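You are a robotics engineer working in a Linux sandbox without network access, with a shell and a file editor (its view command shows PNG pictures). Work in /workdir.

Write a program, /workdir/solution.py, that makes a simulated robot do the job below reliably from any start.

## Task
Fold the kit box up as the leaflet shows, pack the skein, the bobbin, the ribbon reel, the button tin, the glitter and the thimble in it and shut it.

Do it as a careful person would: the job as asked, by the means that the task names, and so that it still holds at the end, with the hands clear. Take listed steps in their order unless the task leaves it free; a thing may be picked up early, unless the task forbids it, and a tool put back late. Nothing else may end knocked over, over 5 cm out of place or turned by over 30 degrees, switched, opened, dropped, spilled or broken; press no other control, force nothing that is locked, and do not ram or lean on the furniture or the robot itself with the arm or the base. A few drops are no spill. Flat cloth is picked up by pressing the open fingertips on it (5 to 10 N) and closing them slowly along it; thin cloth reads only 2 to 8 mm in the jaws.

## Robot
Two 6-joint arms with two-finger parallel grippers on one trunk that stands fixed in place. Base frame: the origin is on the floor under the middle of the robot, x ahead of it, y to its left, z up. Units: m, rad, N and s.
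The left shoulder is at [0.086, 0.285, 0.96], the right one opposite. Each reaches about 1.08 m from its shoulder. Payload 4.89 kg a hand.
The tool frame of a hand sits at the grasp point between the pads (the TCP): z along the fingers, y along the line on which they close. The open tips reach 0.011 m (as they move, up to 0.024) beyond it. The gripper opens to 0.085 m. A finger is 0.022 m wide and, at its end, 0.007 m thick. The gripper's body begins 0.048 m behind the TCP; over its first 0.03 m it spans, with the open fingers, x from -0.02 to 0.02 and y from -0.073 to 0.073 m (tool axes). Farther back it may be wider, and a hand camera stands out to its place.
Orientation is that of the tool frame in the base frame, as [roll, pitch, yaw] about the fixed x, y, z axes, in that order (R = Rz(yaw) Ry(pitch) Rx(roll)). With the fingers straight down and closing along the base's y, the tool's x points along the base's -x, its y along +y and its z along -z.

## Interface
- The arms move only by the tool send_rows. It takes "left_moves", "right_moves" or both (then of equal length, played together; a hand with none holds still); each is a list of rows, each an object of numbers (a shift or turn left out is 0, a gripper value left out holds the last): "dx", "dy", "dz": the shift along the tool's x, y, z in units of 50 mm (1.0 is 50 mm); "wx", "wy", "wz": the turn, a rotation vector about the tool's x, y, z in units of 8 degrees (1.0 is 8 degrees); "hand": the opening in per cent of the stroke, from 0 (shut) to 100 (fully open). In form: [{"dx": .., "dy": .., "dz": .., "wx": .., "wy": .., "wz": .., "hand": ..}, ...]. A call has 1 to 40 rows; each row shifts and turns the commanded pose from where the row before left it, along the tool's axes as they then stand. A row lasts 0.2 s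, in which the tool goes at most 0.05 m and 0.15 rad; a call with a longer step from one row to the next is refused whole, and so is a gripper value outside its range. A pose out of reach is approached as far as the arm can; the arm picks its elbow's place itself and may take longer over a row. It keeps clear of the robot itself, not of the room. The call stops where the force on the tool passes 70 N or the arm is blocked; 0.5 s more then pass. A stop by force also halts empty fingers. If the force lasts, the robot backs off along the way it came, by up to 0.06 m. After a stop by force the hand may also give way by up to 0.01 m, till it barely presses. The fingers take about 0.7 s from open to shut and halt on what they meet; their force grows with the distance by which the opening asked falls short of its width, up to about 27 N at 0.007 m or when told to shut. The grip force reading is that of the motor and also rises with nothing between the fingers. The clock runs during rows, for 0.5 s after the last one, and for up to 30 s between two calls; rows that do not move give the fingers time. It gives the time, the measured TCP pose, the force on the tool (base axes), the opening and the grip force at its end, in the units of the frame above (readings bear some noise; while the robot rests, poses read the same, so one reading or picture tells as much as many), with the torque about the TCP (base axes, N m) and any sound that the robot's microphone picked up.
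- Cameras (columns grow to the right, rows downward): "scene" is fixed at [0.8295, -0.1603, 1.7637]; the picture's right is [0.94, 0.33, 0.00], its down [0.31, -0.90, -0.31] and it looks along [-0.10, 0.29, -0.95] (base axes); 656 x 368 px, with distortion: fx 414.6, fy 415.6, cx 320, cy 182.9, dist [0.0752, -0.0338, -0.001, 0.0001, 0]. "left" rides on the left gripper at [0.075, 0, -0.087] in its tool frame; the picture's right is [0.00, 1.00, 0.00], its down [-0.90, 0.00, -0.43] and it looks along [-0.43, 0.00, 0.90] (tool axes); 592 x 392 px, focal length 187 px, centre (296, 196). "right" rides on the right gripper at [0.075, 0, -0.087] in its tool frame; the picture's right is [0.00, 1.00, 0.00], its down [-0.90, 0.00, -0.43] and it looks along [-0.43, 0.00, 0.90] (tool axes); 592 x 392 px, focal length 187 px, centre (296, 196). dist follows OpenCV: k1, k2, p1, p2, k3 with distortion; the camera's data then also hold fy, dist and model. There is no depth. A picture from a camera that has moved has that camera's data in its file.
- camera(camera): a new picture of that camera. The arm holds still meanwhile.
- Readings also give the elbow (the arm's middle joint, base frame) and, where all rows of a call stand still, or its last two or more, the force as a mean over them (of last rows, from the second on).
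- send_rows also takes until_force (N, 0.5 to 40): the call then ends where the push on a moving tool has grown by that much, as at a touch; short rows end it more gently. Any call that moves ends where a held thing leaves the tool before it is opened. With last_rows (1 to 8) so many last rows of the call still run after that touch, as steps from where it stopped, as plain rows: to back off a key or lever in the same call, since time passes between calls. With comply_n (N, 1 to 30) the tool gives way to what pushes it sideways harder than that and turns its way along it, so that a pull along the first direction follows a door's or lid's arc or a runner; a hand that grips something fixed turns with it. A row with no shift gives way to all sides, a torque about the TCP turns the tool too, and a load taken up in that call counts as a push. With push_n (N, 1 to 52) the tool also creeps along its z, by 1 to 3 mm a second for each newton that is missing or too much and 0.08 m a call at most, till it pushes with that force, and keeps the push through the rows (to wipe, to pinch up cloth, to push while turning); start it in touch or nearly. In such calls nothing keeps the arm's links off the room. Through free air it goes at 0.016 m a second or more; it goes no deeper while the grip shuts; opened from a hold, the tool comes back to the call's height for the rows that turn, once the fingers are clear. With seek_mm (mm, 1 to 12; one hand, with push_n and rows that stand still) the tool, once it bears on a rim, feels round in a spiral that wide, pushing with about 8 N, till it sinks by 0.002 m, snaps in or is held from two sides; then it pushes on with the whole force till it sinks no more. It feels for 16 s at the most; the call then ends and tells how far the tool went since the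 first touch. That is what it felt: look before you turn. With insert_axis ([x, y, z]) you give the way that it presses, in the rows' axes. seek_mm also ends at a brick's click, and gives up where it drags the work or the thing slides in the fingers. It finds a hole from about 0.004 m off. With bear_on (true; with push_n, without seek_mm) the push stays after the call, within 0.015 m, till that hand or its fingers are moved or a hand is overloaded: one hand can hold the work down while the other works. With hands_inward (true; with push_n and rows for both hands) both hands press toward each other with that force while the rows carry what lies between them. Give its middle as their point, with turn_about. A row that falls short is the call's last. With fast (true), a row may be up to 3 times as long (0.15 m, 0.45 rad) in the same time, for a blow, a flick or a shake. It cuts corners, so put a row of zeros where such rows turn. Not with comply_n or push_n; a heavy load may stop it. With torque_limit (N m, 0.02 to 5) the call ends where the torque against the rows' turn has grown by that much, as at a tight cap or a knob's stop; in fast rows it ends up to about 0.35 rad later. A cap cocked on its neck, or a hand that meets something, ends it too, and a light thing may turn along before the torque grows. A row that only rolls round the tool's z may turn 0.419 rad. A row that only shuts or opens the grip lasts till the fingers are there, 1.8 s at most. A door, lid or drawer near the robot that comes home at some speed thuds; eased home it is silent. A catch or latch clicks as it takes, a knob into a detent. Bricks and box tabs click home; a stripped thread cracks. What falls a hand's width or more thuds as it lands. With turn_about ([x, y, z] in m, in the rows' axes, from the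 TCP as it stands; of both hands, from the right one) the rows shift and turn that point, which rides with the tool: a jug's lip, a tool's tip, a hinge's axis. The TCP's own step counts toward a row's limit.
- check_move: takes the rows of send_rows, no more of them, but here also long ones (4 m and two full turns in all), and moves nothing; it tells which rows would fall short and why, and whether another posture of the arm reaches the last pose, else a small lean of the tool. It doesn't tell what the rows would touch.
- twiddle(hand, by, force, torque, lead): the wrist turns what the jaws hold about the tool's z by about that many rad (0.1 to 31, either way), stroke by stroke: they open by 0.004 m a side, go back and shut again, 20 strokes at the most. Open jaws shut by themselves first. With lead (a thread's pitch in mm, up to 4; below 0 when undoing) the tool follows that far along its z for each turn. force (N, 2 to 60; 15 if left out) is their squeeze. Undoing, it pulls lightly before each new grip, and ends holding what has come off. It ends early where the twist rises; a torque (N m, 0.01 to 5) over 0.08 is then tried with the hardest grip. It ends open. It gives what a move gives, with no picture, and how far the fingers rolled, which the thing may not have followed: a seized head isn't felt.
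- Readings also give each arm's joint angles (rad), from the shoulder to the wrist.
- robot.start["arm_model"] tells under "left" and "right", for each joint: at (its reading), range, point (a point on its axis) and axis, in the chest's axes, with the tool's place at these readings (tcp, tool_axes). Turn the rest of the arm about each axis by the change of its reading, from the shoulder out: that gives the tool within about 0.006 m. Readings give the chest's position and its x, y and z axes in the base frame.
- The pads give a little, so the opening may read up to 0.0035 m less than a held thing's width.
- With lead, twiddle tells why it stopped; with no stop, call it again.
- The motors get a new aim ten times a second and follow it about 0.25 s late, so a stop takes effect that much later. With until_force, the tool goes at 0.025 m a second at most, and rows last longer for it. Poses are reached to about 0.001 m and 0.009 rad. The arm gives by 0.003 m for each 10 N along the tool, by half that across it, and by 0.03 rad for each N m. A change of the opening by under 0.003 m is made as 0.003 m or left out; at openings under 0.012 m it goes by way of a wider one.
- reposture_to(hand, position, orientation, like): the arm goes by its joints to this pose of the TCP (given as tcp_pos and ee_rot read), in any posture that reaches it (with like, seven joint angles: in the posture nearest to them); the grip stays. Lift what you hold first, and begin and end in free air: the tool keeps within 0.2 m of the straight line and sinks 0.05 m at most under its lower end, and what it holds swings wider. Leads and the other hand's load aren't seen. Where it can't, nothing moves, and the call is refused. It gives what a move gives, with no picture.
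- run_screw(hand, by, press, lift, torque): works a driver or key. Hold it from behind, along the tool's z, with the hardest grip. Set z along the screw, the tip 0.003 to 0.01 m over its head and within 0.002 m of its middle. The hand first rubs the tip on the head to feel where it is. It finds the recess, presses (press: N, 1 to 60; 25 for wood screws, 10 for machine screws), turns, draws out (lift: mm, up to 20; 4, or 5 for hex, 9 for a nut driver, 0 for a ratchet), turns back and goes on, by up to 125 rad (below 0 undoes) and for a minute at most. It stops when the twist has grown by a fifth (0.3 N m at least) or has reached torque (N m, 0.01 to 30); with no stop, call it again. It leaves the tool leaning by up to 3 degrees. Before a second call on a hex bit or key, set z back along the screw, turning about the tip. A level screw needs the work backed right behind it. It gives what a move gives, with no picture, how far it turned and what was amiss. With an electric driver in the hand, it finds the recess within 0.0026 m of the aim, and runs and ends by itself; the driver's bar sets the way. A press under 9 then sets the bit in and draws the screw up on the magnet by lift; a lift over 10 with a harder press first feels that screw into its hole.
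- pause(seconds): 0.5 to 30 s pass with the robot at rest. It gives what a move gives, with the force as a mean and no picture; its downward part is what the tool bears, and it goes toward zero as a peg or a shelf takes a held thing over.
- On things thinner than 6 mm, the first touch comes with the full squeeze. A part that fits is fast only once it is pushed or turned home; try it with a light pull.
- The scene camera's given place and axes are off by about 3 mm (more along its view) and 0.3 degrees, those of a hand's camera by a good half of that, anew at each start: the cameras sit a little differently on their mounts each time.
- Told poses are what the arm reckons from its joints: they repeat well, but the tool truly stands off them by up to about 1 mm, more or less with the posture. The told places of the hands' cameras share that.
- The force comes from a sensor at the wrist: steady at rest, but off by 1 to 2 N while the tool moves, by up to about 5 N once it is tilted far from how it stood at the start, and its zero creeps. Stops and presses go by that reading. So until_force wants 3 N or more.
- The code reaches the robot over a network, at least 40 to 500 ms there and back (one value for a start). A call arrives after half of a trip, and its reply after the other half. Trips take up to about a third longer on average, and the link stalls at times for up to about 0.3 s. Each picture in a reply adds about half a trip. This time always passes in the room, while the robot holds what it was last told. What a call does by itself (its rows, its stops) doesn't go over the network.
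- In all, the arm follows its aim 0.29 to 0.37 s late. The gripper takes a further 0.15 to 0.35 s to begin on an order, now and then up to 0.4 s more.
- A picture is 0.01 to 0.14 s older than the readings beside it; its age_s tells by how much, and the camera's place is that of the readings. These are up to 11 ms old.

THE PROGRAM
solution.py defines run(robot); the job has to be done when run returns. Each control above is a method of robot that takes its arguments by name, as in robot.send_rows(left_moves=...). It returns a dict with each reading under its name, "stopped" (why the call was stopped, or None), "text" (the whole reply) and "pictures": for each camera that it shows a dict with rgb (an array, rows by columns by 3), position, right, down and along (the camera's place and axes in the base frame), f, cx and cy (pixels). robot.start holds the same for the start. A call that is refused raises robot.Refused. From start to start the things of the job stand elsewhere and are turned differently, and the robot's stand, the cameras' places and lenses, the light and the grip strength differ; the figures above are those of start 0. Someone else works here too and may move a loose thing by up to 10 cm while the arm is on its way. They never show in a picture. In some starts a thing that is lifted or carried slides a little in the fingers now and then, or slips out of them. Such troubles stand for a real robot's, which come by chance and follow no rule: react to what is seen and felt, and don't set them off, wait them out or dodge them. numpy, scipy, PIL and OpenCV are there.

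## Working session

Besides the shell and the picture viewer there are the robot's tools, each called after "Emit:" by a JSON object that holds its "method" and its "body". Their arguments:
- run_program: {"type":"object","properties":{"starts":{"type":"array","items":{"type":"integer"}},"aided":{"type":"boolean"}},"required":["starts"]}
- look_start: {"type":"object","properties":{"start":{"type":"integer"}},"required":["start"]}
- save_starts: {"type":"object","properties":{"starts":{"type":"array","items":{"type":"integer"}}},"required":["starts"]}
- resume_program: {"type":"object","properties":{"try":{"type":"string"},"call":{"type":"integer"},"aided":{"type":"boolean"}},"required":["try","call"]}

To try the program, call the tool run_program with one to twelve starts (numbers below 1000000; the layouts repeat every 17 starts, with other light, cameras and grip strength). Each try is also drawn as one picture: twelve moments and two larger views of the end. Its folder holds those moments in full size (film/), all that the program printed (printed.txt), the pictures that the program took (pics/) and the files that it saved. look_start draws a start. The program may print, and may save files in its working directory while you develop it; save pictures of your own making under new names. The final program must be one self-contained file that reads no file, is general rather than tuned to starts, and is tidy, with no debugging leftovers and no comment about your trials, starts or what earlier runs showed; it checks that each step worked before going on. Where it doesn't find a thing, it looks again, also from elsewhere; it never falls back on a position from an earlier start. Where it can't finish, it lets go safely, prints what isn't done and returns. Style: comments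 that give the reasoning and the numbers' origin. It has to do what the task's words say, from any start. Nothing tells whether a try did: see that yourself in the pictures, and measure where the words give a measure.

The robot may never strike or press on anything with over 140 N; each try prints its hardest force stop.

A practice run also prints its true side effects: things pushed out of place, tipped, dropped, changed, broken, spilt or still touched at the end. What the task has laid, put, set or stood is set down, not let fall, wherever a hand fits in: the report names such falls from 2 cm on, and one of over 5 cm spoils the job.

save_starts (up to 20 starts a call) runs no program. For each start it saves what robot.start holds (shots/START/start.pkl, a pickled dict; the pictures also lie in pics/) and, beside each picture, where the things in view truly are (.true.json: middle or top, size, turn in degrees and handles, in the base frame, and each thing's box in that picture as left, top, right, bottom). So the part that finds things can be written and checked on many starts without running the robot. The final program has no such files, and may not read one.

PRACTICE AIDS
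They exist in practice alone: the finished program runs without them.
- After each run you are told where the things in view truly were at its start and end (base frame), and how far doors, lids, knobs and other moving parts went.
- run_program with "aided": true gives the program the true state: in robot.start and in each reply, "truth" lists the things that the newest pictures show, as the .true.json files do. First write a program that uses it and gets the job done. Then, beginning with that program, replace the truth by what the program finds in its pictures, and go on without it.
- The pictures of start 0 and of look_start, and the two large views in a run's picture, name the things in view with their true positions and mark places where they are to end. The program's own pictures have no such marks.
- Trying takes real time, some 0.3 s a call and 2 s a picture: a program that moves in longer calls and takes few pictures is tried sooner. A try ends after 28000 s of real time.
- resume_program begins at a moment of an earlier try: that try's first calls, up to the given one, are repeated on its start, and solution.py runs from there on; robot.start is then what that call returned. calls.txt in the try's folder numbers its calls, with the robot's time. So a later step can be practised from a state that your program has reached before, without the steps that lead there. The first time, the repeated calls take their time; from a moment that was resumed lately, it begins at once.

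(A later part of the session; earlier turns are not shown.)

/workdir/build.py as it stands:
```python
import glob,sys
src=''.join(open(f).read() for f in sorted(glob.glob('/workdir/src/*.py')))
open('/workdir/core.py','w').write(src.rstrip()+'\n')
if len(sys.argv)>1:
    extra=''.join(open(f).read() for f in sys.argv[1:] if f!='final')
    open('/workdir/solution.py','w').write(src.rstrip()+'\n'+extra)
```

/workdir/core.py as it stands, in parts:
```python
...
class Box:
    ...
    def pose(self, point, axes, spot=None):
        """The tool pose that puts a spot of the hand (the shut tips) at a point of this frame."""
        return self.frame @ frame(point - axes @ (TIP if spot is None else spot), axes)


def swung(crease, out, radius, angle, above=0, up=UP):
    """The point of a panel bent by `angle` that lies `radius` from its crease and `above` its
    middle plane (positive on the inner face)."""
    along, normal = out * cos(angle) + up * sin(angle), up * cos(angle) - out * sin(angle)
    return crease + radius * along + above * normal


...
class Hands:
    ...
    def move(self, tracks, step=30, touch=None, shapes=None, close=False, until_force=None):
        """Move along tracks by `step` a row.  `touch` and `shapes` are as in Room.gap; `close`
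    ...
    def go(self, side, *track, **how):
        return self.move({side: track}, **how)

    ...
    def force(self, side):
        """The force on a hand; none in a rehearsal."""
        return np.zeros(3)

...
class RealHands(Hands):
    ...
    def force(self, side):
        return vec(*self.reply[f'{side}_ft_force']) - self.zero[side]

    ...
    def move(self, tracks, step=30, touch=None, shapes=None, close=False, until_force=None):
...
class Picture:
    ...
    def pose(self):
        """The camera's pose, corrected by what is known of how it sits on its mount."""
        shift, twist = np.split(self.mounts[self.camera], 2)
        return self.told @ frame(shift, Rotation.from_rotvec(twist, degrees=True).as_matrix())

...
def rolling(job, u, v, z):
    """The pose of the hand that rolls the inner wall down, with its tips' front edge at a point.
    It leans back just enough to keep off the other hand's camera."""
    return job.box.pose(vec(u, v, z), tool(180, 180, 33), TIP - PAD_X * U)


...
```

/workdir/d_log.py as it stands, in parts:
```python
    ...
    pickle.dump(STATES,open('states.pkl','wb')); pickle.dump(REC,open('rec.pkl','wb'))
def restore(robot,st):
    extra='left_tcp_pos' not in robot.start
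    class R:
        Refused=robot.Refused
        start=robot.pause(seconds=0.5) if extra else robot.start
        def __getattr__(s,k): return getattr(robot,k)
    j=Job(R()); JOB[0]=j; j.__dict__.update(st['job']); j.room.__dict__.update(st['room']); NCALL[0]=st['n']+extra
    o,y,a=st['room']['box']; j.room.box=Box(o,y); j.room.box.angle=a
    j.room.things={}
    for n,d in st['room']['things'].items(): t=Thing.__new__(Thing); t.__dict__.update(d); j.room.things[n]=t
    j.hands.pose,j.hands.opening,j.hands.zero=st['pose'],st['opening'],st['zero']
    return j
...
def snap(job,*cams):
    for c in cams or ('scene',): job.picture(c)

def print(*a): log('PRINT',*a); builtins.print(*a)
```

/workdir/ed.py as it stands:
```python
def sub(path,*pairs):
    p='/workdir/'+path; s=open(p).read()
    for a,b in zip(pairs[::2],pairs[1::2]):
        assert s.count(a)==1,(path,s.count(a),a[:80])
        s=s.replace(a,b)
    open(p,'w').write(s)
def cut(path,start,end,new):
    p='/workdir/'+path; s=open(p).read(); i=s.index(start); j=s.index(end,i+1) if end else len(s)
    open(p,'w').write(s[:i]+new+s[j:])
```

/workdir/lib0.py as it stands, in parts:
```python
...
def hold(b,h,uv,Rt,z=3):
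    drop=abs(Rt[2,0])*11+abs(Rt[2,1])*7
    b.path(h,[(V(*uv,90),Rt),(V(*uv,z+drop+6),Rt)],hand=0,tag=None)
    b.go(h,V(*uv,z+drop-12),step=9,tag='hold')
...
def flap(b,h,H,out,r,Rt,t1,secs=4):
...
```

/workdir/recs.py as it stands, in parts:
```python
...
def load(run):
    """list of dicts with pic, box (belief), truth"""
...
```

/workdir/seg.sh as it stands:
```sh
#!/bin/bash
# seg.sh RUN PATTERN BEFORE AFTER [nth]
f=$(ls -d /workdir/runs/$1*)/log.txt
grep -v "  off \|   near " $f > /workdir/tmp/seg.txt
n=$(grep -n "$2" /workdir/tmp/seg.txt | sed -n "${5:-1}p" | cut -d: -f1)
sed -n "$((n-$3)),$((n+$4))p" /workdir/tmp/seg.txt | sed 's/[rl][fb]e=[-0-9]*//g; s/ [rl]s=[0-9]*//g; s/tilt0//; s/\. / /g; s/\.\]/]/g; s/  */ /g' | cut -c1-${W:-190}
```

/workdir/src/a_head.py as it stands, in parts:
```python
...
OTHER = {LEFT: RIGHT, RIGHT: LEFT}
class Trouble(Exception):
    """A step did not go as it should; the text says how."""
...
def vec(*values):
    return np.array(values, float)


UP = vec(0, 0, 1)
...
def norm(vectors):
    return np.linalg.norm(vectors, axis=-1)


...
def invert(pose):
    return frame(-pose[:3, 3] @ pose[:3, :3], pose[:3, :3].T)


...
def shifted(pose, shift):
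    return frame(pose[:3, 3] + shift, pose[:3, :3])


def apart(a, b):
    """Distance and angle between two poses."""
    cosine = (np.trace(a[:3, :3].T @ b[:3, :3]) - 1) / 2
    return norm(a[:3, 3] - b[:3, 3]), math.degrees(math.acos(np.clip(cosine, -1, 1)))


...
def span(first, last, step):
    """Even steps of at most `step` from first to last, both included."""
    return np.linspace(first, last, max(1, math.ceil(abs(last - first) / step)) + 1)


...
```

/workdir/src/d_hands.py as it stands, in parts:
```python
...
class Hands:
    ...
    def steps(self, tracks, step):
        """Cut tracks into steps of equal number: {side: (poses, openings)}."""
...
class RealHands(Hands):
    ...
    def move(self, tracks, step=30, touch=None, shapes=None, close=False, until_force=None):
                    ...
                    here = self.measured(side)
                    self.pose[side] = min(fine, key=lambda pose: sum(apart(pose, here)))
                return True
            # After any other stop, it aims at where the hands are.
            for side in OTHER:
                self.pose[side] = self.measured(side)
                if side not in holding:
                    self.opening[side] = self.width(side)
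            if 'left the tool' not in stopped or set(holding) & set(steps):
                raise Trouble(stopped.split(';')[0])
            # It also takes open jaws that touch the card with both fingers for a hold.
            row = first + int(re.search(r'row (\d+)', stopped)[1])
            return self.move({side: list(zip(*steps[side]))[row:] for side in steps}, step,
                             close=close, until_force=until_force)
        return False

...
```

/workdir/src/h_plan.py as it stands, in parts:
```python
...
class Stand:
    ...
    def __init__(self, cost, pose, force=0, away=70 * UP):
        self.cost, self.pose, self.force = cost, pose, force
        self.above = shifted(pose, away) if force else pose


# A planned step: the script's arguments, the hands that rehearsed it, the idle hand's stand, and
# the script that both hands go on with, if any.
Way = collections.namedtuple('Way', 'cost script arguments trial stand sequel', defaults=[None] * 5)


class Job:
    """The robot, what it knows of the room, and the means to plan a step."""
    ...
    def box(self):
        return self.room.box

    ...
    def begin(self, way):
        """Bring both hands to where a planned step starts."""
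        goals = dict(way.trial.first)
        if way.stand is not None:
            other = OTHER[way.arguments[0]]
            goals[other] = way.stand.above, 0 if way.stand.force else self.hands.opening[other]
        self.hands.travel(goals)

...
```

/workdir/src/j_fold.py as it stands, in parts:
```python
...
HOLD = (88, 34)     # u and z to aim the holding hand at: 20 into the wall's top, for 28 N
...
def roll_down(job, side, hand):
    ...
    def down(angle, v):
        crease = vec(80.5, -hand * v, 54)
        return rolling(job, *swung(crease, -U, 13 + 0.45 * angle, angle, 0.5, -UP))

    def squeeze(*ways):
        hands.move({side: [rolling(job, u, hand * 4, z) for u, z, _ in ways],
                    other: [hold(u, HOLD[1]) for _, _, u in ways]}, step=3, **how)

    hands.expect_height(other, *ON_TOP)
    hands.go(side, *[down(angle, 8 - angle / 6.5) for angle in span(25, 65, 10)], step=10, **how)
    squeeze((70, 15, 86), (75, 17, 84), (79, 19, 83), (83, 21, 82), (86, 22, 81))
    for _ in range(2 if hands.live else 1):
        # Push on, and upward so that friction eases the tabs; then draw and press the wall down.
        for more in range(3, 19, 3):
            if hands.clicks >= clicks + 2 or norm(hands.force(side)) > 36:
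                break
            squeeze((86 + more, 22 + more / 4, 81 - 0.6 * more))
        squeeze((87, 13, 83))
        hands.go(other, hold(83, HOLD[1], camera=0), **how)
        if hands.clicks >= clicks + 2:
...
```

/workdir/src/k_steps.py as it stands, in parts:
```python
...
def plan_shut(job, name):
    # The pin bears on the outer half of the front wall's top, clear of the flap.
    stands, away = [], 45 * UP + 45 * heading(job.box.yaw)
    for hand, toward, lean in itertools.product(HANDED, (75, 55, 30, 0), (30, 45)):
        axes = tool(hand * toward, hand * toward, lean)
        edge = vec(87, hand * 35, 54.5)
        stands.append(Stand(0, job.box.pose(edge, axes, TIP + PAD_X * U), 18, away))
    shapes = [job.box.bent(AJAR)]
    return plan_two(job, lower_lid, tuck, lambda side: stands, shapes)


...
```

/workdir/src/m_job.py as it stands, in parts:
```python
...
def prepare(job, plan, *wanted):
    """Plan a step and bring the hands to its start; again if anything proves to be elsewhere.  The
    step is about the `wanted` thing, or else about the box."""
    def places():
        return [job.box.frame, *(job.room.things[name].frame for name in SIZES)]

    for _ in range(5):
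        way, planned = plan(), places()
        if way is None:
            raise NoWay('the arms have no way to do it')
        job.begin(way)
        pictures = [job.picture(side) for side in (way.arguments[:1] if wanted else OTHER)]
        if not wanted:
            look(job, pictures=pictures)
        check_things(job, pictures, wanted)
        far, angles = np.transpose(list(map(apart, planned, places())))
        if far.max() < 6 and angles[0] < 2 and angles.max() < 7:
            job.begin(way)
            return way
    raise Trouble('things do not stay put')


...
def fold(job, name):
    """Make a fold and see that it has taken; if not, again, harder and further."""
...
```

```bash
cd /workdir && for s in 17 18 19 20 21 22 23 27 28 30 32 33; do echo "== $s"; grep -v "  off " runs/060_start$s/log.txt | awk '/begin.*raise_front/{n=0;on=1} on{a[n++]=$0} /===== fold the front/{on=0} END{for(i=0;i<n;i++) if(a[i]~/\[ ?(4[0-9]|5[0-3])\.?[0-9]? +-?[0-9.]+ +(4[89]|5[0-9])/ && !f){f=i} for(i=f+3;i<f+6;i++) print a[i]}' | sed 's/  */ /g; s/\. / /g; s/w0.0//g' | cut -c1-120; done
```

```text
== 17
154 t339 R[101.7 -8.6 72.6] F[ 0 0 -0.]  
155 t341 l[48.8 7.2 52.3] F[-1 1 5.]  R[99.2 -8.7 55.6] F[10 1 33.]  
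156 t343 L[48.9 3.8 40.4] F[-4 0 10.]  r[100.4 -9.8 61.5] F[ 0 -2 5.]  STOP stopped in row 6 (left hand): the force on t
== 18
160 t366 l[49.4 8.5 49.1] F[ 1 -0 3.]  R[102.2 -7.5 71.3] F[-0 0 -0.]  
161 t368 R[97.8 -8.1 52.5] F[ 5 -1 27.]  
162 t370 L[52.4 -1.5 9.7] F[-4 1 5.]  r[95.6 -7.8 50.2] F[ 1 -0 25.]  
== 19
154 t392 l[49.7 7.6 50.1] F[-1 -1 3.]  R[102.9 -7.8 71.6] F[-0 -0 0.]  
155 t395 R[98.6 -7.6 53 ] F[ 5 1 28.]  
156 t397 L[53.5 -2 10 ] F[-2 1 3.]  r[96.2 -7.4 50.4] F[ 1 0 24.]  
== 20
153 t356 R[102.3 -6.4 73.2] F[-0 0 -0.]  ['head pan, tilt: [0.134, 0.824]']
154 t358 R[98.3 -6.7 53.9] F[ 6 -0 29.]  ['head pan, tilt: [0.134, 0.824]']
155 t361 L[53.3 -1.4 10 ] F[-5 1 4.]  r[95.6 -6.2 51.1] F[ 0 -0 26.]  ['head pan, tilt: [0.134, 0.824]']
== 21
157 t337 R[102.2 -7.1 72.8] F[ 0 0 -0.]  
158 t339 l[48.1 8.3 50.4] F[1 0 4.]  R[98.7 -6.9 54.9] F[ 8 1 28.]  
159 t341 L[52.9 -1.1 9.7] F[-1 1 3.]  r[95.9 -6.9 52.1] F[ 1 -0 25.]  
== 22
150 t326 L[102.1 6.3 71.3] F[-1 -1 -0.]  
151 t328 L[99.7 7.1 55.8] F[ 8 -3 36.]  r[48.6 -8.6 51.6] F[-1 -0 3.]  
152 t330 l[95.5 7.7 55.3] F[-4 -1 37.]  R[52.4 1.1 11.7] F[-6 -4 7.]  
== 23
152 t327 R[102.9 -7.9 71.6] F[ 0 -0 -0.]  
153 t329 l[48.3 7.4 50.3] F[-1 1 4.]  R[99.8 -8.1 54.5] F[ 9 0 32.]  
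154 t331 L[52.8 -1.9 9.5] F[-4 3 5.]  r[96.6 -7.7 52.1] F[ 1 0 30.]  
== 27
142 t297 L[103.3 6.5 72.6] F[-0 1 0.]  
143 t299 L[99.7 7 54.8] F[10 -2 29.]  r[48.9 -8.1 50.8] F[-1 -0 3.]  
144 t301 l[97.1 7 52.3] F[ 2 0 26.]  R[54.2 1.4 9.8] F[-2 -1 2.]  
== 28
146 t372 l[49.3 9 49.9] F[-0 -1 3.]  R[101.7 -6.9 72.3] F[ 0 -1 -0.]  
147 t375 R[97.7 -6.7 54.8] F[ 8 0 27.]  
148 t377 L[53.1 -0.4 12.1] F[-2 2 6.]  r[94.4 -6.5 54 ] F[-2 -3 28.]  
== 30
150 t316 L[102 7.2 72 ] F[ 0 -0 0.]  
151 t318 L[98.9 6.8 55 ] F[ 6 -2 33.]  r[48 -7.3 50.9] F[-0 1 4.]  
152 t320 l[94.5 7.4 56.2] F[-7 1 36.]  R[51.1 1.8 13.9] F[-6 -4 13.]  
== 32
156 t343 R[102.1 -7.5 71.3] F[ 0 -0 -1.]  
157 t345 l[48.4 8.3 50.9] F[-2 0 3.]  R[99.4 -7.6 55.3] F[ 7 1 33.]  
158 t347 L[52.7 -1.4 9.4] F[-6 3 4.]  r[96.3 -7.2 53.1] F[ 1 -1 31.]  
== 33
144 t361 R[101.8 -7.3 71.4] F[0 0 0.]  
145 t363 l[47.5 8.4 49.5] F[-2 1 2.]  R[98.1 -7.1 54.8] F[ 9 3 30.]  
146 t366 L[51.5 -0.7 11.5] F[-6 5 8.]  r[93.9 -7 54.3] F[-5 -0 31.]  
```

```bash
cd /workdir && cat > emb.py <<'EOF'
# emb.py MARK RUN... -> d_state.py with the pickled states
import sys,pickle,base64,glob
sts=[pickle.load(open(f'/workdir/runs/{r}/states.pkl','rb'))[sys.argv[1]] for r in sys.argv[2:]]
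open('/workdir/d_state.py','w').write('\nSAVED=pickle.loads(base64.b64decode(%r))\n'%base64.b64encode(pickle.dumps(sts)))
print([(r,st['n']) for r,st in zip(sys.argv[2:],sts)])
EOF
cat > e.py <<'EOF'
from ed import *
sub('d_log.py',"def restore(robot,st):\n","def restore(robot,sts):\n","    j=Job(R()); JOB[0]=j;","    j=Job(R()); st=min(sts,key=lambda st:sum(sum(apart(st['pose'][s],j.hands.pose[s])) for s in OTHER)); JOB[0]=j;")
sub('src/j_fold.py',"""    hands.go(side, *[down(angle, 8 - angle / 6.5) for angle in span(25, 65, 10)], step=10, **how)
    squeeze((70, 15, 86), (75, 17, 84), (79, 19, 83), (83, 21, 82), (86, 22, 81))
""","""    # The holding hand brings the wall upright meanwhile, or the inner wall would land on the ears.
    if hands.move({side: [down(angle, 8 - angle / 6.5) for angle in (15, 25, 35, 45, 55, 65)],
                   other: [hold(u, HOLD[1]) for u in (84, 82, 82, 82, 83, 84)]},
                  step=10, until_force=35, **how):
        raise Trouble('the inner wall is caught on the ears')
    squeeze((70, 15, 84), (75, 17, 84), (79, 19, 83), (83, 21, 82), (86, 22, 81))
""")
sub('src/k_steps.py',"    # The pin bears on the outer half of the front wall's top, clear of the flap.\n","    # The pin bears on the middle of the front wall's top, as the floor is taken up by now.\n","vec(87, hand * 35, 54.5)","vec(84, hand * 35, 54.5)")
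sub('src/h_plan.py',"""        self.above = shifted(pose, away) if force else pose
""","""        self.above = shifted(pose, away) if force else pose

    def follow(self, change):
        \"\"\"Go along with a small change in the place of the card that is pressed on.\"\"\"
        if self.force:
            self.pose, self.above = change @ self.pose, change @ self.above
""")
sub('src/m_job.py',"""            job.begin(way)
            return way
""","""            way.stand.follow(job.box.frame @ invert(planned[0]))
            job.begin(way)
            return way
""")
EOF
python e.py; cat > d_x.py <<'EOF'

@guarded
def run(robot):
    job=restore(robot,SAVED)
    fold(job,'front wall')
EOF
grep "=====" runs/060_start17/log.txt | sed -n 7,10p; python emb.py "fold the left back ear" 060_start{17,22,30,33,19,18}; python build.py d_log.py d_state.py d_x.py
```

```text
===== fold the right back ear call 118
===== fold the left back ear call 131
===== fold the front wall call 184
===== make room for the right wing call 184
[('060_start17', 131), ('060_start22', 127), ('060_start30', 126), ('060_start33', 120), ('060_start19', 131), ('060_start18', 135)]
```

```bash
cd /workdir && cat > e.py <<'EOF'
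from ed import *
sub('src/d_hands.py',"""            if 'left the tool' not in stopped or set(holding) & set(steps):
                raise Trouble(stopped.split(';')[0])
            # It also takes open jaws that touch the card with both fingers for a hold.
""","""            carrying = any(np.ptp(steps[side][1]) == 0 for side in holding if side in steps)
            if 'left the tool' not in stopped or carrying:
                raise Trouble(stopped.split(';')[0])
            # It also says so when open jaws cease to touch the card with both fingers, or when a
            # soft thing gives way to jaws that close.  Nothing is lost then, and the move goes on.
""")
EOF
python e.py; python build.py d_log.py d_state.py d_x.py
```

```text
(no output)
```

Emit:
{"method": "resume_program", "body": {"try": "060_start17", "call": 131, "aided": true}}

```text
start 17: the program ran to its end; ended at 399 s after 61 calls; force stops 0; side effects: none; picture: runs/061_start17/film.png
truly, at the start (base frame, m): kit box middle [0.626, 0.231, 0.741], turned 103.0 degrees; skein middle [1.079, 0.239, 0.756], turned -86.0 degrees; kit box inside top [0.625, 0.231, 0.743], turned 103.0 degrees; bobbin middle [0.88, 0.362, 0.753], turned 143.0 degrees; ribbon reel middle [1.035, 0.065, 0.749], turned 67.0 degrees; button tin middle [0.951, 0.15, 0.75], turned -91.0 degrees; glitter middle [0.825, 0.07, 0.752], turned -24.0 degrees; thimble middle [1.004, 0.141, 0.751], turned 42.0 degrees; kit box right back ear middle [0.491, 0.32, 0.741], turned to 0.0 degrees (shut 90.0, open 0.0); kit box right side middle [0.6, 0.345, 0.741], turned to 0.0 degrees (shut 90.0, open 0.0); kit box back wall middle [0.517, 0.206, 0.741], turned to -0.0 degrees (shut 90.0, open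 0.0); leaflet middle [0.735, 0.502, 0.873], turned 2.0 degrees; kit box right lid wing middle [0.385, 0.285, 0.741], turned to 0.0 degrees (shut 90.0, open 0.0); kit box right front ear middle [0.71, 0.371, 0.741], turned to -0.0 degrees (shut 90.0, open 0.0); kit box lid middle [0.413, 0.182, 0.741], turned to 0.0 degrees (shut 90.0, open 0.0); kit box left back ear middle [0.544, 0.092, 0.741], turned to 0.0 degrees (shut 90.0, open 0.0)
truly, at the end (base frame, m): kit box middle [0.592, 0.104, 0.742], turned 87.0 degrees; skein middle [1.079, 0.239, 0.756], turned -86.0 degrees; kit box inside top [0.591, 0.104, 0.743], turned 87.0 degrees; bobbin middle [0.88, 0.362, 0.753], turned 143.0 degrees; ribbon reel middle [1.035, 0.065, 0.749], turned 67.0 degrees; button tin middle [0.951, 0.15, 0.75], turned -91.0 degrees; glitter middle [0.825, 0.07, 0.752], turned -24.0 degrees; thimble middle [1.004, 0.141, 0.751], turned 42.0 degrees; kit box wall top middle [0.676, 0.099, 0.792], turned to 91.2 degrees (shut 90.0, open 0.0); kit box left side middle [0.587, 0.014, 0.767], turned to 91.5 degrees (shut 90.0, open 0.0); kit box left back ear middle [0.507, 0.047, 0.766], turned to 92.9 degrees (shut 90.0, open 0.0); kit box inner wall middle [0.672, 0.099, 0.767], turned to 88.0 degrees (shut 90.0, open 0.0); kit box right back ear middle [0.514, 0.171, 0.766], turned to 92.6 degrees (shut 90.0, open 0.0); kit box right side middle [0.598, 0.195, 0.767], turned to 91.5 degrees (shut 90.0, open 0.0); kit box front wall middle [0.679, 0.099, 0.767], turned to 89.5 degrees (shut 90.0, open 0.0); kit box back wall middle [0.48, 0.111, 0.742], turned to -0.0 degrees (shut 90.0, open 0.0)
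truly, parts that move: kit box right back ear turns from 90 (shut) to 0 (open) degrees: 0 at the start, -74.1 to 161.6 on the way, 92.6 at the end; kit box right side turns from 90 (shut) to 0 (open) degrees: 0 at the start, 0 to 159.6 on the way, 91.5 at the end; kit box back wall turns from 90 (shut) to 0 (open) degrees: -0 at the start, -0.4 to 0.3 on the way, -0 at the end; kit box right lid wing turns from 90 (shut) to 0 (open) degrees: 0 at the start, 0 to 0.1 on the way, 0.1 at the end; kit box right front ear turns from 90 (shut) to 0 (open) degrees: -0 at the start, -74.2 to 157 on the way, 90.1 at the end; kit box lid turns from 90 (shut) to 0 (open) degrees: 0 at the start, 0 to 0.6 on the way, 0.6 at the end; kit box left back ear turns from 90 (shut) to 0 (open) degrees: 0 at the start, -74.6 to 161.9 on the way, 92.9 at the end; kit box front wall turns from 90 (shut) to 0 (open) degrees: -0 at the start, -0 to 90.5 on the way, 89.5 at the end
The front wall gave trouble: the inner wall is caught on the ears
The front wall is 29 degrees short
The front wall gave trouble: the right arm did not get where it was sent
The front wall is 28 degrees short
```

```bash
cd /workdir && W=170 ./seg.sh 061_start17 "caught on" 12 45
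```

```text
146 t316 L[160.6 6.9 54.1] F[1 0 0] w0.0 r[-122 -34.8 6.6] F[-7 -3 30] w0.0 
147 t319 L[94.9 7.3 67.1] F[3 1 0] w0.0 r[-121.9 -34.8 6.6] F[-7 -3 30] w0.0 
148 t322 L[82.2 7.1 57.3] F[-0 3 11] w0.0 r[-121.8 -34.8 6.7] F[-6 -3 29] w0.0 
149 t323 L[83 7 55.2] F[-1 3 17] w0.0 r[-121.8 -34.7 6.7] F[-6 -3 29] w0.0 
150 t324 L[82.9 7 55 ] F[-1 4 20] w0.0 r[-121.8 -34.7 6.7] F[-5 -3 29] w0.0 
151 t328 l[82.8 6.8 54.6] F[-2 4 20] w0.0 r[-121.7 -34.7 6.7] F[-5 -3 29] w0.0 
152 t329 L[48 7.2 50.4] F[1 1 2] w0.0 r[-121.6 -34.7 6.7] F[-6 -3 29] w0.0 
153 t331 R[-121.5 -34.5 77.4] F[-0 0 -0] w0.0 
154 t336 R[ 95.5 -87.1 97.5] F[-0 -0 0] w0.0 
155 t337 R[101.2 -8.2 72.3] F[ 0 -0 -0] w0.0 
156 t340 l[48.1 7 51.3] F[1 1 4] w0.0 R[98.7 -7.6 55.7] F[ 8 1 35] w0.0 
157 t342 L[46.7 2.2 33.3] F[-2 -1 7] w0.0 R[94.1 -8.7 62.1] F[ 2 -1 4] w0.0 STOP stopped in row 6 (left hand): the force on the tool changed by as much as w 
PRINT The front wall gave trouble: the inner wall is caught on the ears
158 t345 l[47.3 2.8 32.5] F[-1 0 6] w0.0 R[ 89.8 -49.9 148 ] F[ 0 0 -0] w0.0 
159 t347 L[ 0.1 1.3 122.4] F[ 2 0 -0] w0.0 
160 pic left true@[4.6 0.3] 0.1 fw=48 wt=52 iw=51
161 pic right true@[4.6 0.3] 0.1 fw=48 wt=52 iw=51
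 locate 2 True ['297/352', '3/4'] est@[587.8 101.6 739.9] -0.1 fw=51 wt=51 iw=51 | true@[-0.8 -0.6] 0.1 fw=48 wt=52 iw=51
PRINT The front wall is 29 degrees short
 begin 2.1 catch_front ['right', -1] least 64 (array([-35., 0., 7]), [0.37, -0.0, -0.93])
162 t350 R[144.3 -9.6 140 ] F[ 0 0 -0] w0.0 
163 t352 
PRINT The front wall gave trouble: the right arm did not get where it was sent
164 pic left true@[-0.8 -0.6] 0.1 fw=48 wt=52 iw=51
165 pic right true@[-0.8 -0.6] 0.1 fw=48 wt=52 iw=51
 locate 2 False ['223/256', '3/4'] est@[587.7 101.5 739.9] 0.1 fw=50 wt=51 iw=48 | true@[-0.7 -0.5] -0.1 fw=48 wt=52 iw=51
 begin 0.1 look_from ['right', ''] least 85 
166 t355 R[ 86.5 -34.4 161.1] F[ 0 0 -1] w85.0 
167 pic right true@[-0.8 -0.6] 0.1 wt=52 iw=51
 locate 3 True ['370/421', '3/4'] est@[587.6 101.4 739.9] -0.1 fw=52 wt=50 iw=51 | true@[-0.6 -0.4] 0.1 wt=52 iw=51
PRINT The front wall is 28 degrees short
 begin 2.1 catch_front ['right', -1] least 65 (array([-35., 0., 7]), [0.37, -0.0, -0.93])
168 t359 R[146.9 -7.7 115.9] F[-0 -0 1] w0.0 
169 t360 L[-36.5 -1.3 73.7] F[2 0 0] w0.0 
170 t362 
171 t363 L[-35.1 -0.3 76.7] F[ 1 1 -0] w0.0 
172 pic left true@[-0.6 -0.4] 0.1 fw=48 wt=52 iw=51
173 pic right true@[-0.6 -0.4] 0.1 fw=48 wt=52 iw=51
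 locate 2 True ['217/245'] est@[588.1 101.6 739.9] 0.2 fw=51 wt=50 iw=50 | true@[-1.1 -0.6] -0.2 fw=48 wt=52 iw=51
 begin 2.1 catch_front ['right', -1] least 65 (array([-35., 0., 7]), [0.37, -0.0, -0.93])
174 t365 L[-35.1 0.3 76.6] F[-0 -0 0] w0.0 
175 t366 L[-34.9 0.2 12.9] F[0 0 0] w0.0 
176 t368 L[-34.6 0 6.2] F[-5 4 30] w0.0 
177 t370 l[-34.5 0 6.2] F[-5 4 29] w0.0 R[147.2 -6.9 115.2] F[-0 -0 0] w0.0 
178 t373 l[-34.5 -0.1 6.2] F[-5 4 30] w0.0 R[100.4 -7.6 41.3] F[ 9 1 -1] w0.0 
179 t376 l[-34.8 -0.3 6.2] F[-4 3 28] w0.0 R[98.2 -7.3 54.2] F[ 5 -0 31] w0.0 
180 t378 L[-35 0.2 77.3] F[ 1 -0 0] w0.0 r[99.2 -7.5 54 ] F[ 7 -2 31] w0.0 
181 t379 L[ 4.9 25.6 109.1] F[ 1 -0 0] w0.0 r[99 -7.5 54 ] F[ 6 -1 32] w0.0 
182 t380 L[40.6 8.1 66 ] F[0 0 0] w0.0 r[99.2 -7.4 54 ] F[ 6 -0 32] w0.0 
183 t384 L[52.8 -1.3 11.2] F[-2 1 4] w0.0 R[92.7 -7.2 54.4] F[-1 -2 34] w0.0 
184 t386 L[70.1 -3.4 13.2] F[-17 1 -0] w0.0 R[93.8 -7.5 54.8] F[13 1 32] w0.0 
185 t388 L[73.7 -3.5 14.8] F[-16 1 -1] w0.0 R[93.9 -7.6 54.9] F[17 0 33] w0.0 
186 t389 L[75.1 -3.7 14.5] F[-22 1 -0] w0.0 R[93.8 -7.8 54.7] F[23 2 29] w0.0 ['heard: click, click']
187 t390 L[74.6 -3.7 9 ] F[-8 -0 6] w0.0 R[93.8 -7.7 54.6] F[ 8 -2 32] w0.0 
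188 t393 l[74.8 -3.7 8.7] F[-8 -0 6] w0.0 R[89.6 -5 54.9] F[10 -1 29] w0.0 
189 t396 L[ 1.8 -3.7 78.8] F[ 0 -0 -0] w0.0 R[89.6 -4.9 54.5] F[ 0 -2 32] w0.0 
190 t398 R[ 93.3 -84.1 113.6] F[ 0 0 -0] w0.0 
191 pic left true@[3.9 2.4] -3.2 fw=90 wt=91 iw=88
```

```bash
cd /workdir && cat > d_x.py <<'EOF'

def roll_down(job, side, hand):
    hands, other, how = job.hands, OTHER[side], dict(touch='card', shapes=(), close=True)
    hold = functools.partial(holding, job, hand)
    def down(angle, v):
        crease = vec(80.5, -hand * v, 54)
        return rolling(job, *swung(crease, -U, 13 + 0.45 * angle, angle, 0.5, -UP))
    if not hands.live: return
    snap(job,side)
    for angle in (15,25,32,39,45,51,58,65):
        hands.go(side,down(angle, 8 - angle / 6.5),step=10,**how)
        snap(job,side)
        if norm(hands.force(side))>30: break
    snap(job,other,'scene')
    1/0
@guarded
def run(robot):
    job=restore(robot,SAVED)
    fold(job,'front wall')
EOF
python build.py d_log.py d_state.py d_x.py
```

```text
(no output)
```

Emit:
{"method": "resume_program", "body": {"try": "060_start17", "call": 131, "aided": true}}

```text
start 17: the program ran to its end; ended at 352 s after 44 calls; force stops 0; side effects: kit box is still touched; kit box front is still touched; kit box roll is still touched; kit box inner is still touched; kit box does not stay where it was left; picture: runs/062_start17/film.png
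truly, at the start (base frame, m): kit box middle [0.626, 0.231, 0.741], turned 103.0 degrees; skein middle [1.079, 0.239, 0.756], turned -86.0 degrees; kit box inside top [0.625, 0.231, 0.743], turned 103.0 degrees; bobbin middle [0.88, 0.362, 0.753], turned 143.0 degrees; ribbon reel middle [1.035, 0.065, 0.749], turned 67.0 degrees; button tin middle [0.951, 0.15, 0.75], turned -91.0 degrees; glitter middle [0.825, 0.07, 0.752], turned -24.0 degrees; thimble middle [1.004, 0.141, 0.751], turned 42.0 degrees; kit box right back ear middle [0.491, 0.32, 0.741], turned to 0.0 degrees (shut 90.0, open 0.0); kit box right side middle [0.6, 0.345, 0.741], turned to 0.0 degrees (shut 90.0, open 0.0); kit box back wall middle [0.517, 0.206, 0.741], turned to -0.0 degrees (shut 90.0, open 0.0); leaflet middle [0.735, 0.502, 0.873], turned 2.0 degrees; kit box right lid wing middle [0.385, 0.285, 0.741], turned to 0.0 degrees (shut 90.0, open 0.0); kit box right front ear middle [0.71, 0.371, 0.741], turned to -0.0 degrees (shut 90.0, open 0.0); kit box lid middle [0.413, 0.182, 0.741], turned to 0.0 degrees (shut 90.0, open 0.0); kit box left back ear middle [0.544, 0.092, 0.741], turned to 0.0 degrees (shut 90.0, open 0.0)
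truly, at the end (base frame, m): kit box middle [0.586, 0.1, 0.75], turned 91.0 degrees; skein middle [1.079, 0.239, 0.756], turned -86.0 degrees; kit box inside top [0.584, 0.1, 0.752], turned 91.0 degrees; bobbin middle [0.88, 0.362, 0.753], turned 143.0 degrees; ribbon reel middle [1.035, 0.065, 0.749], turned 67.0 degrees; button tin middle [0.951, 0.15, 0.75], turned -91.0 degrees; thimble middle [1.004, 0.141, 0.751], turned 42.0 degrees; kit box wall top middle [0.676, 0.101, 0.793], turned to 76.1 degrees (shut 90.0, open 0.0); kit box inner wall middle [0.658, 0.101, 0.774], turned to 74.6 degrees (shut 90.0, open 0.0); kit box front wall middle [0.676, 0.101, 0.767], turned to 87.3 degrees (shut 90.0, open 0.0); kit box left side middle [0.589, 0.009, 0.776], turned to 91.0 degrees (shut 90.0, open 0.0); kit box right side middle [0.588, 0.191, 0.776], turned to 91.0 degrees (shut 90.0, open 0.0); kit box left back ear middle [0.508, 0.037, 0.783], turned to 93.0 degrees (shut 90.0, open 0.0); kit box back wall middle [0.474, 0.099, 0.76], turned to -2.1 degrees (shut 90.0, open 0.0); kit box lid middle [0.367, 0.098, 0.765], turned to -1.7 degrees (shut 90.0, open 0.0); kit box left lid wing middle [0.365, -0.009, 0.765], turned to 0.1 degrees (shut 90.0, open 0.0)
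truly, parts that move: kit box right back ear turns from 90 (shut) to 0 (open) degrees: 0 at the start, 0 to 92.9 on the way, 92.7 at the end; kit box right side turns from 90 (shut) to 0 (open) degrees: 0 at the start, 0 to 91 on the way, 91 at the end; kit box back wall turns from 90 (shut) to 0 (open) degrees: -0 at the start, -2.1 to -0 on the way, -2.1 at the end; kit box right lid wing turns from 90 (shut) to 0 (open) degrees: 0 at the start, 0 to 0 on the way, 0 at the end; kit box right front ear turns from 90 (shut) to 0 (open) degrees: -0 at the start, -0 to 90.3 on the way, 89.5 at the end; kit box lid turns from 90 (shut) to 0 (open) degrees: 0 at the start, -1.7 to 0.6 on the way, -1.7 at the end; kit box left back ear turns from 90 (shut) to 0 (open) degrees: 0 at the start, 0 to 93.2 on the way, 93 at the end; kit box left front ear turns from 90 (shut) to 0 (open) degrees: 91.6 at the start, 88.6 to 91.8 on the way, 89.5 at the end
ront wall')
    ~~~~^^^^^^^^^^^^^^^^^^
  File "solution.py", line 2533, in fold
    play(job, prepare(job, lambda: plan(job, name)))
    ~~~~^^^^^^^^^^^^^^^^^^^^^^^^^^^^^^^^^^^^^^^^^^^^
  File "solution.py", line 2523, in play
    way.sequel(job, *way.arguments)
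    ~~~~~~~~~~^^^^^^^^^^^^^^^^^^^^^
  File "solution.py", line 1896, in roll
    roll_down(job, side, hand)
    ~~~~~~~~~^^^^^^^^^^^^^^^^^
  File "solution.py", line 2796, in roll_down
    1/0
    ~^~
ZeroDivisionError: division by zero
```

```bash
cd /workdir && grep -v "  off " runs/062_start17/log.txt | sed -n '/^15[1-9]/,/Traceback/p' | sed 's/  */ /g; s/\. / /g; s/w0.0//g' | cut -c1-170; ls runs/062_start17/pics | tail -8
```

```text
151 t328 l[82.7 6.8 54.5] F[-2 4 20.]  r[-121.5 -34.5 6.8] F[-6 -3 29.]  
152 t330 L[48 7 50.] F[-3 1 3.]  r[-121.5 -34.5 6.8] F[-6 -3 29.]  
153 t332 l[48.4 7.4 49.9] F[0 0 3.]  R[-121.6 -34.7 77.6] F[-0 -0 -0.]  
154 t337 R[ 95.6 -87 97.8] F[-0 0 1.]  
155 t338 R[101.2 -8.5 72.4] F[-0 -0 -0.]  
156 t340 l[48.2 7.2 51.2] F[1 1 5.]  R[98 -8.7 55.8] F[ 7 -1 36.]  
157 pic left true@[1.6 0.2] 0.1 tilt1 rs=90 rfe=89 ls=90 lfe=89 lbe=93 fw=72 wt=85 iw=26
158 t342 L[49.1 7.2 48.3] F[-11 9 16.]  r[98.4 -8.6 56.2] F[ 8 -1 35.]  
159 pic left true@[1.6 0.2] 0.1 tilt1 rs=90 rfe=89 ls=90 lfe=89 lbe=93 fw=73 wt=76 iw=38
160 t343 L[47.6 5.3 45.6] F[-8 9 20.]  r[97.4 -8.5 56.9] F[ 5 -2 37.]  
161 pic left true@[1.6 0.2] 0.1 tilt0 rs=90 rfe=89 ls=90 lfe=89 lbe=93 fw=74 wt=71 iw=46
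162 t344 L[47.2 4.2 42.8] F[-7 10 23.]  r[96.7 -8.6 57.4] F[ 3 -3 38.]  
163 pic left true@[ 1.6 -0.8] 0.1 tilt0 rs=90 rfe=89 ls=90 lfe=89 lbe=93 fw=75 wt=66 iw=53
164 t346 L[46.8 2.8 38.5] F[-7 10 22.]  r[96.6 -8.4 58.1] F[ 2 -3 40.]  
165 pic left true@[ 1.6 -0.8] 0.1 tilt0 rs=90 rfe=89 ls=90 lfe=89 lbe=93 fw=77 wt=54 iw=70
166 t347 L[47.1 2 33.6] F[-6 8 22.]  r[95.8 -8.4 58.7] F[-0 -3 41.]  
167 pic left true@[ 1.6 -0.8] 0.1 tilt0 rs=91 rfe=89 ls=91 lfe=89 lbe=93 fw=80 wt=45 iw=83
168 t348 L[47.7 1 29.5] F[-5 8 21.]  r[94.8 -8.5 59.1] F[-3 -4 42.]  
169 pic left true@[ 1.6 -0.8] 0.1 tilt1 rs=91 rfe=89 ls=91 lfe=89 lbe=93 fw=82 wt=39 iw=93
170 t350 L[49.9 -1.7 15.6] F[-3 2 5.]  r[96 -8.4 56 ] F[ 1 -1 36.]  
171 pic left true@[ 3.6 -0.8] 0.1 tilt8 rs=91 rfe=90 rbe=93 ls=91 lfe=90 fw=87 wt=75 iw=72
172 t351 L[52.1 -2.5 13.7] F[-4 2 10.]  r[94.1 -8.4 55.9] F[-4 -2 36.]  
173 pic left true@[ 3.6 -0.8] 1.1 tilt6 rs=91 rfe=90 rbe=93 ls=91 lfe=90 fw=87 wt=76 iw=75
174 pic right true@[ 3.6 -0.8] 1.1 tilt6 rs=91 rfe=90 rbe=93 ls=91 lfe=90 lbe=93 fw=87 wt=76 iw=75
175 pic scene true@[ 3.6 -0.8] 1.1 tilt6 rs=91 rbe=93 ls=91 fw=87 wt=76 iw=75 bw=-2 lid=-2
Traceback (most recent call last):
203_left.json
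203_left.png
205_left.json
205_left.png
206_right.json
206_right.png
207_scene.json
207_scene.png
```

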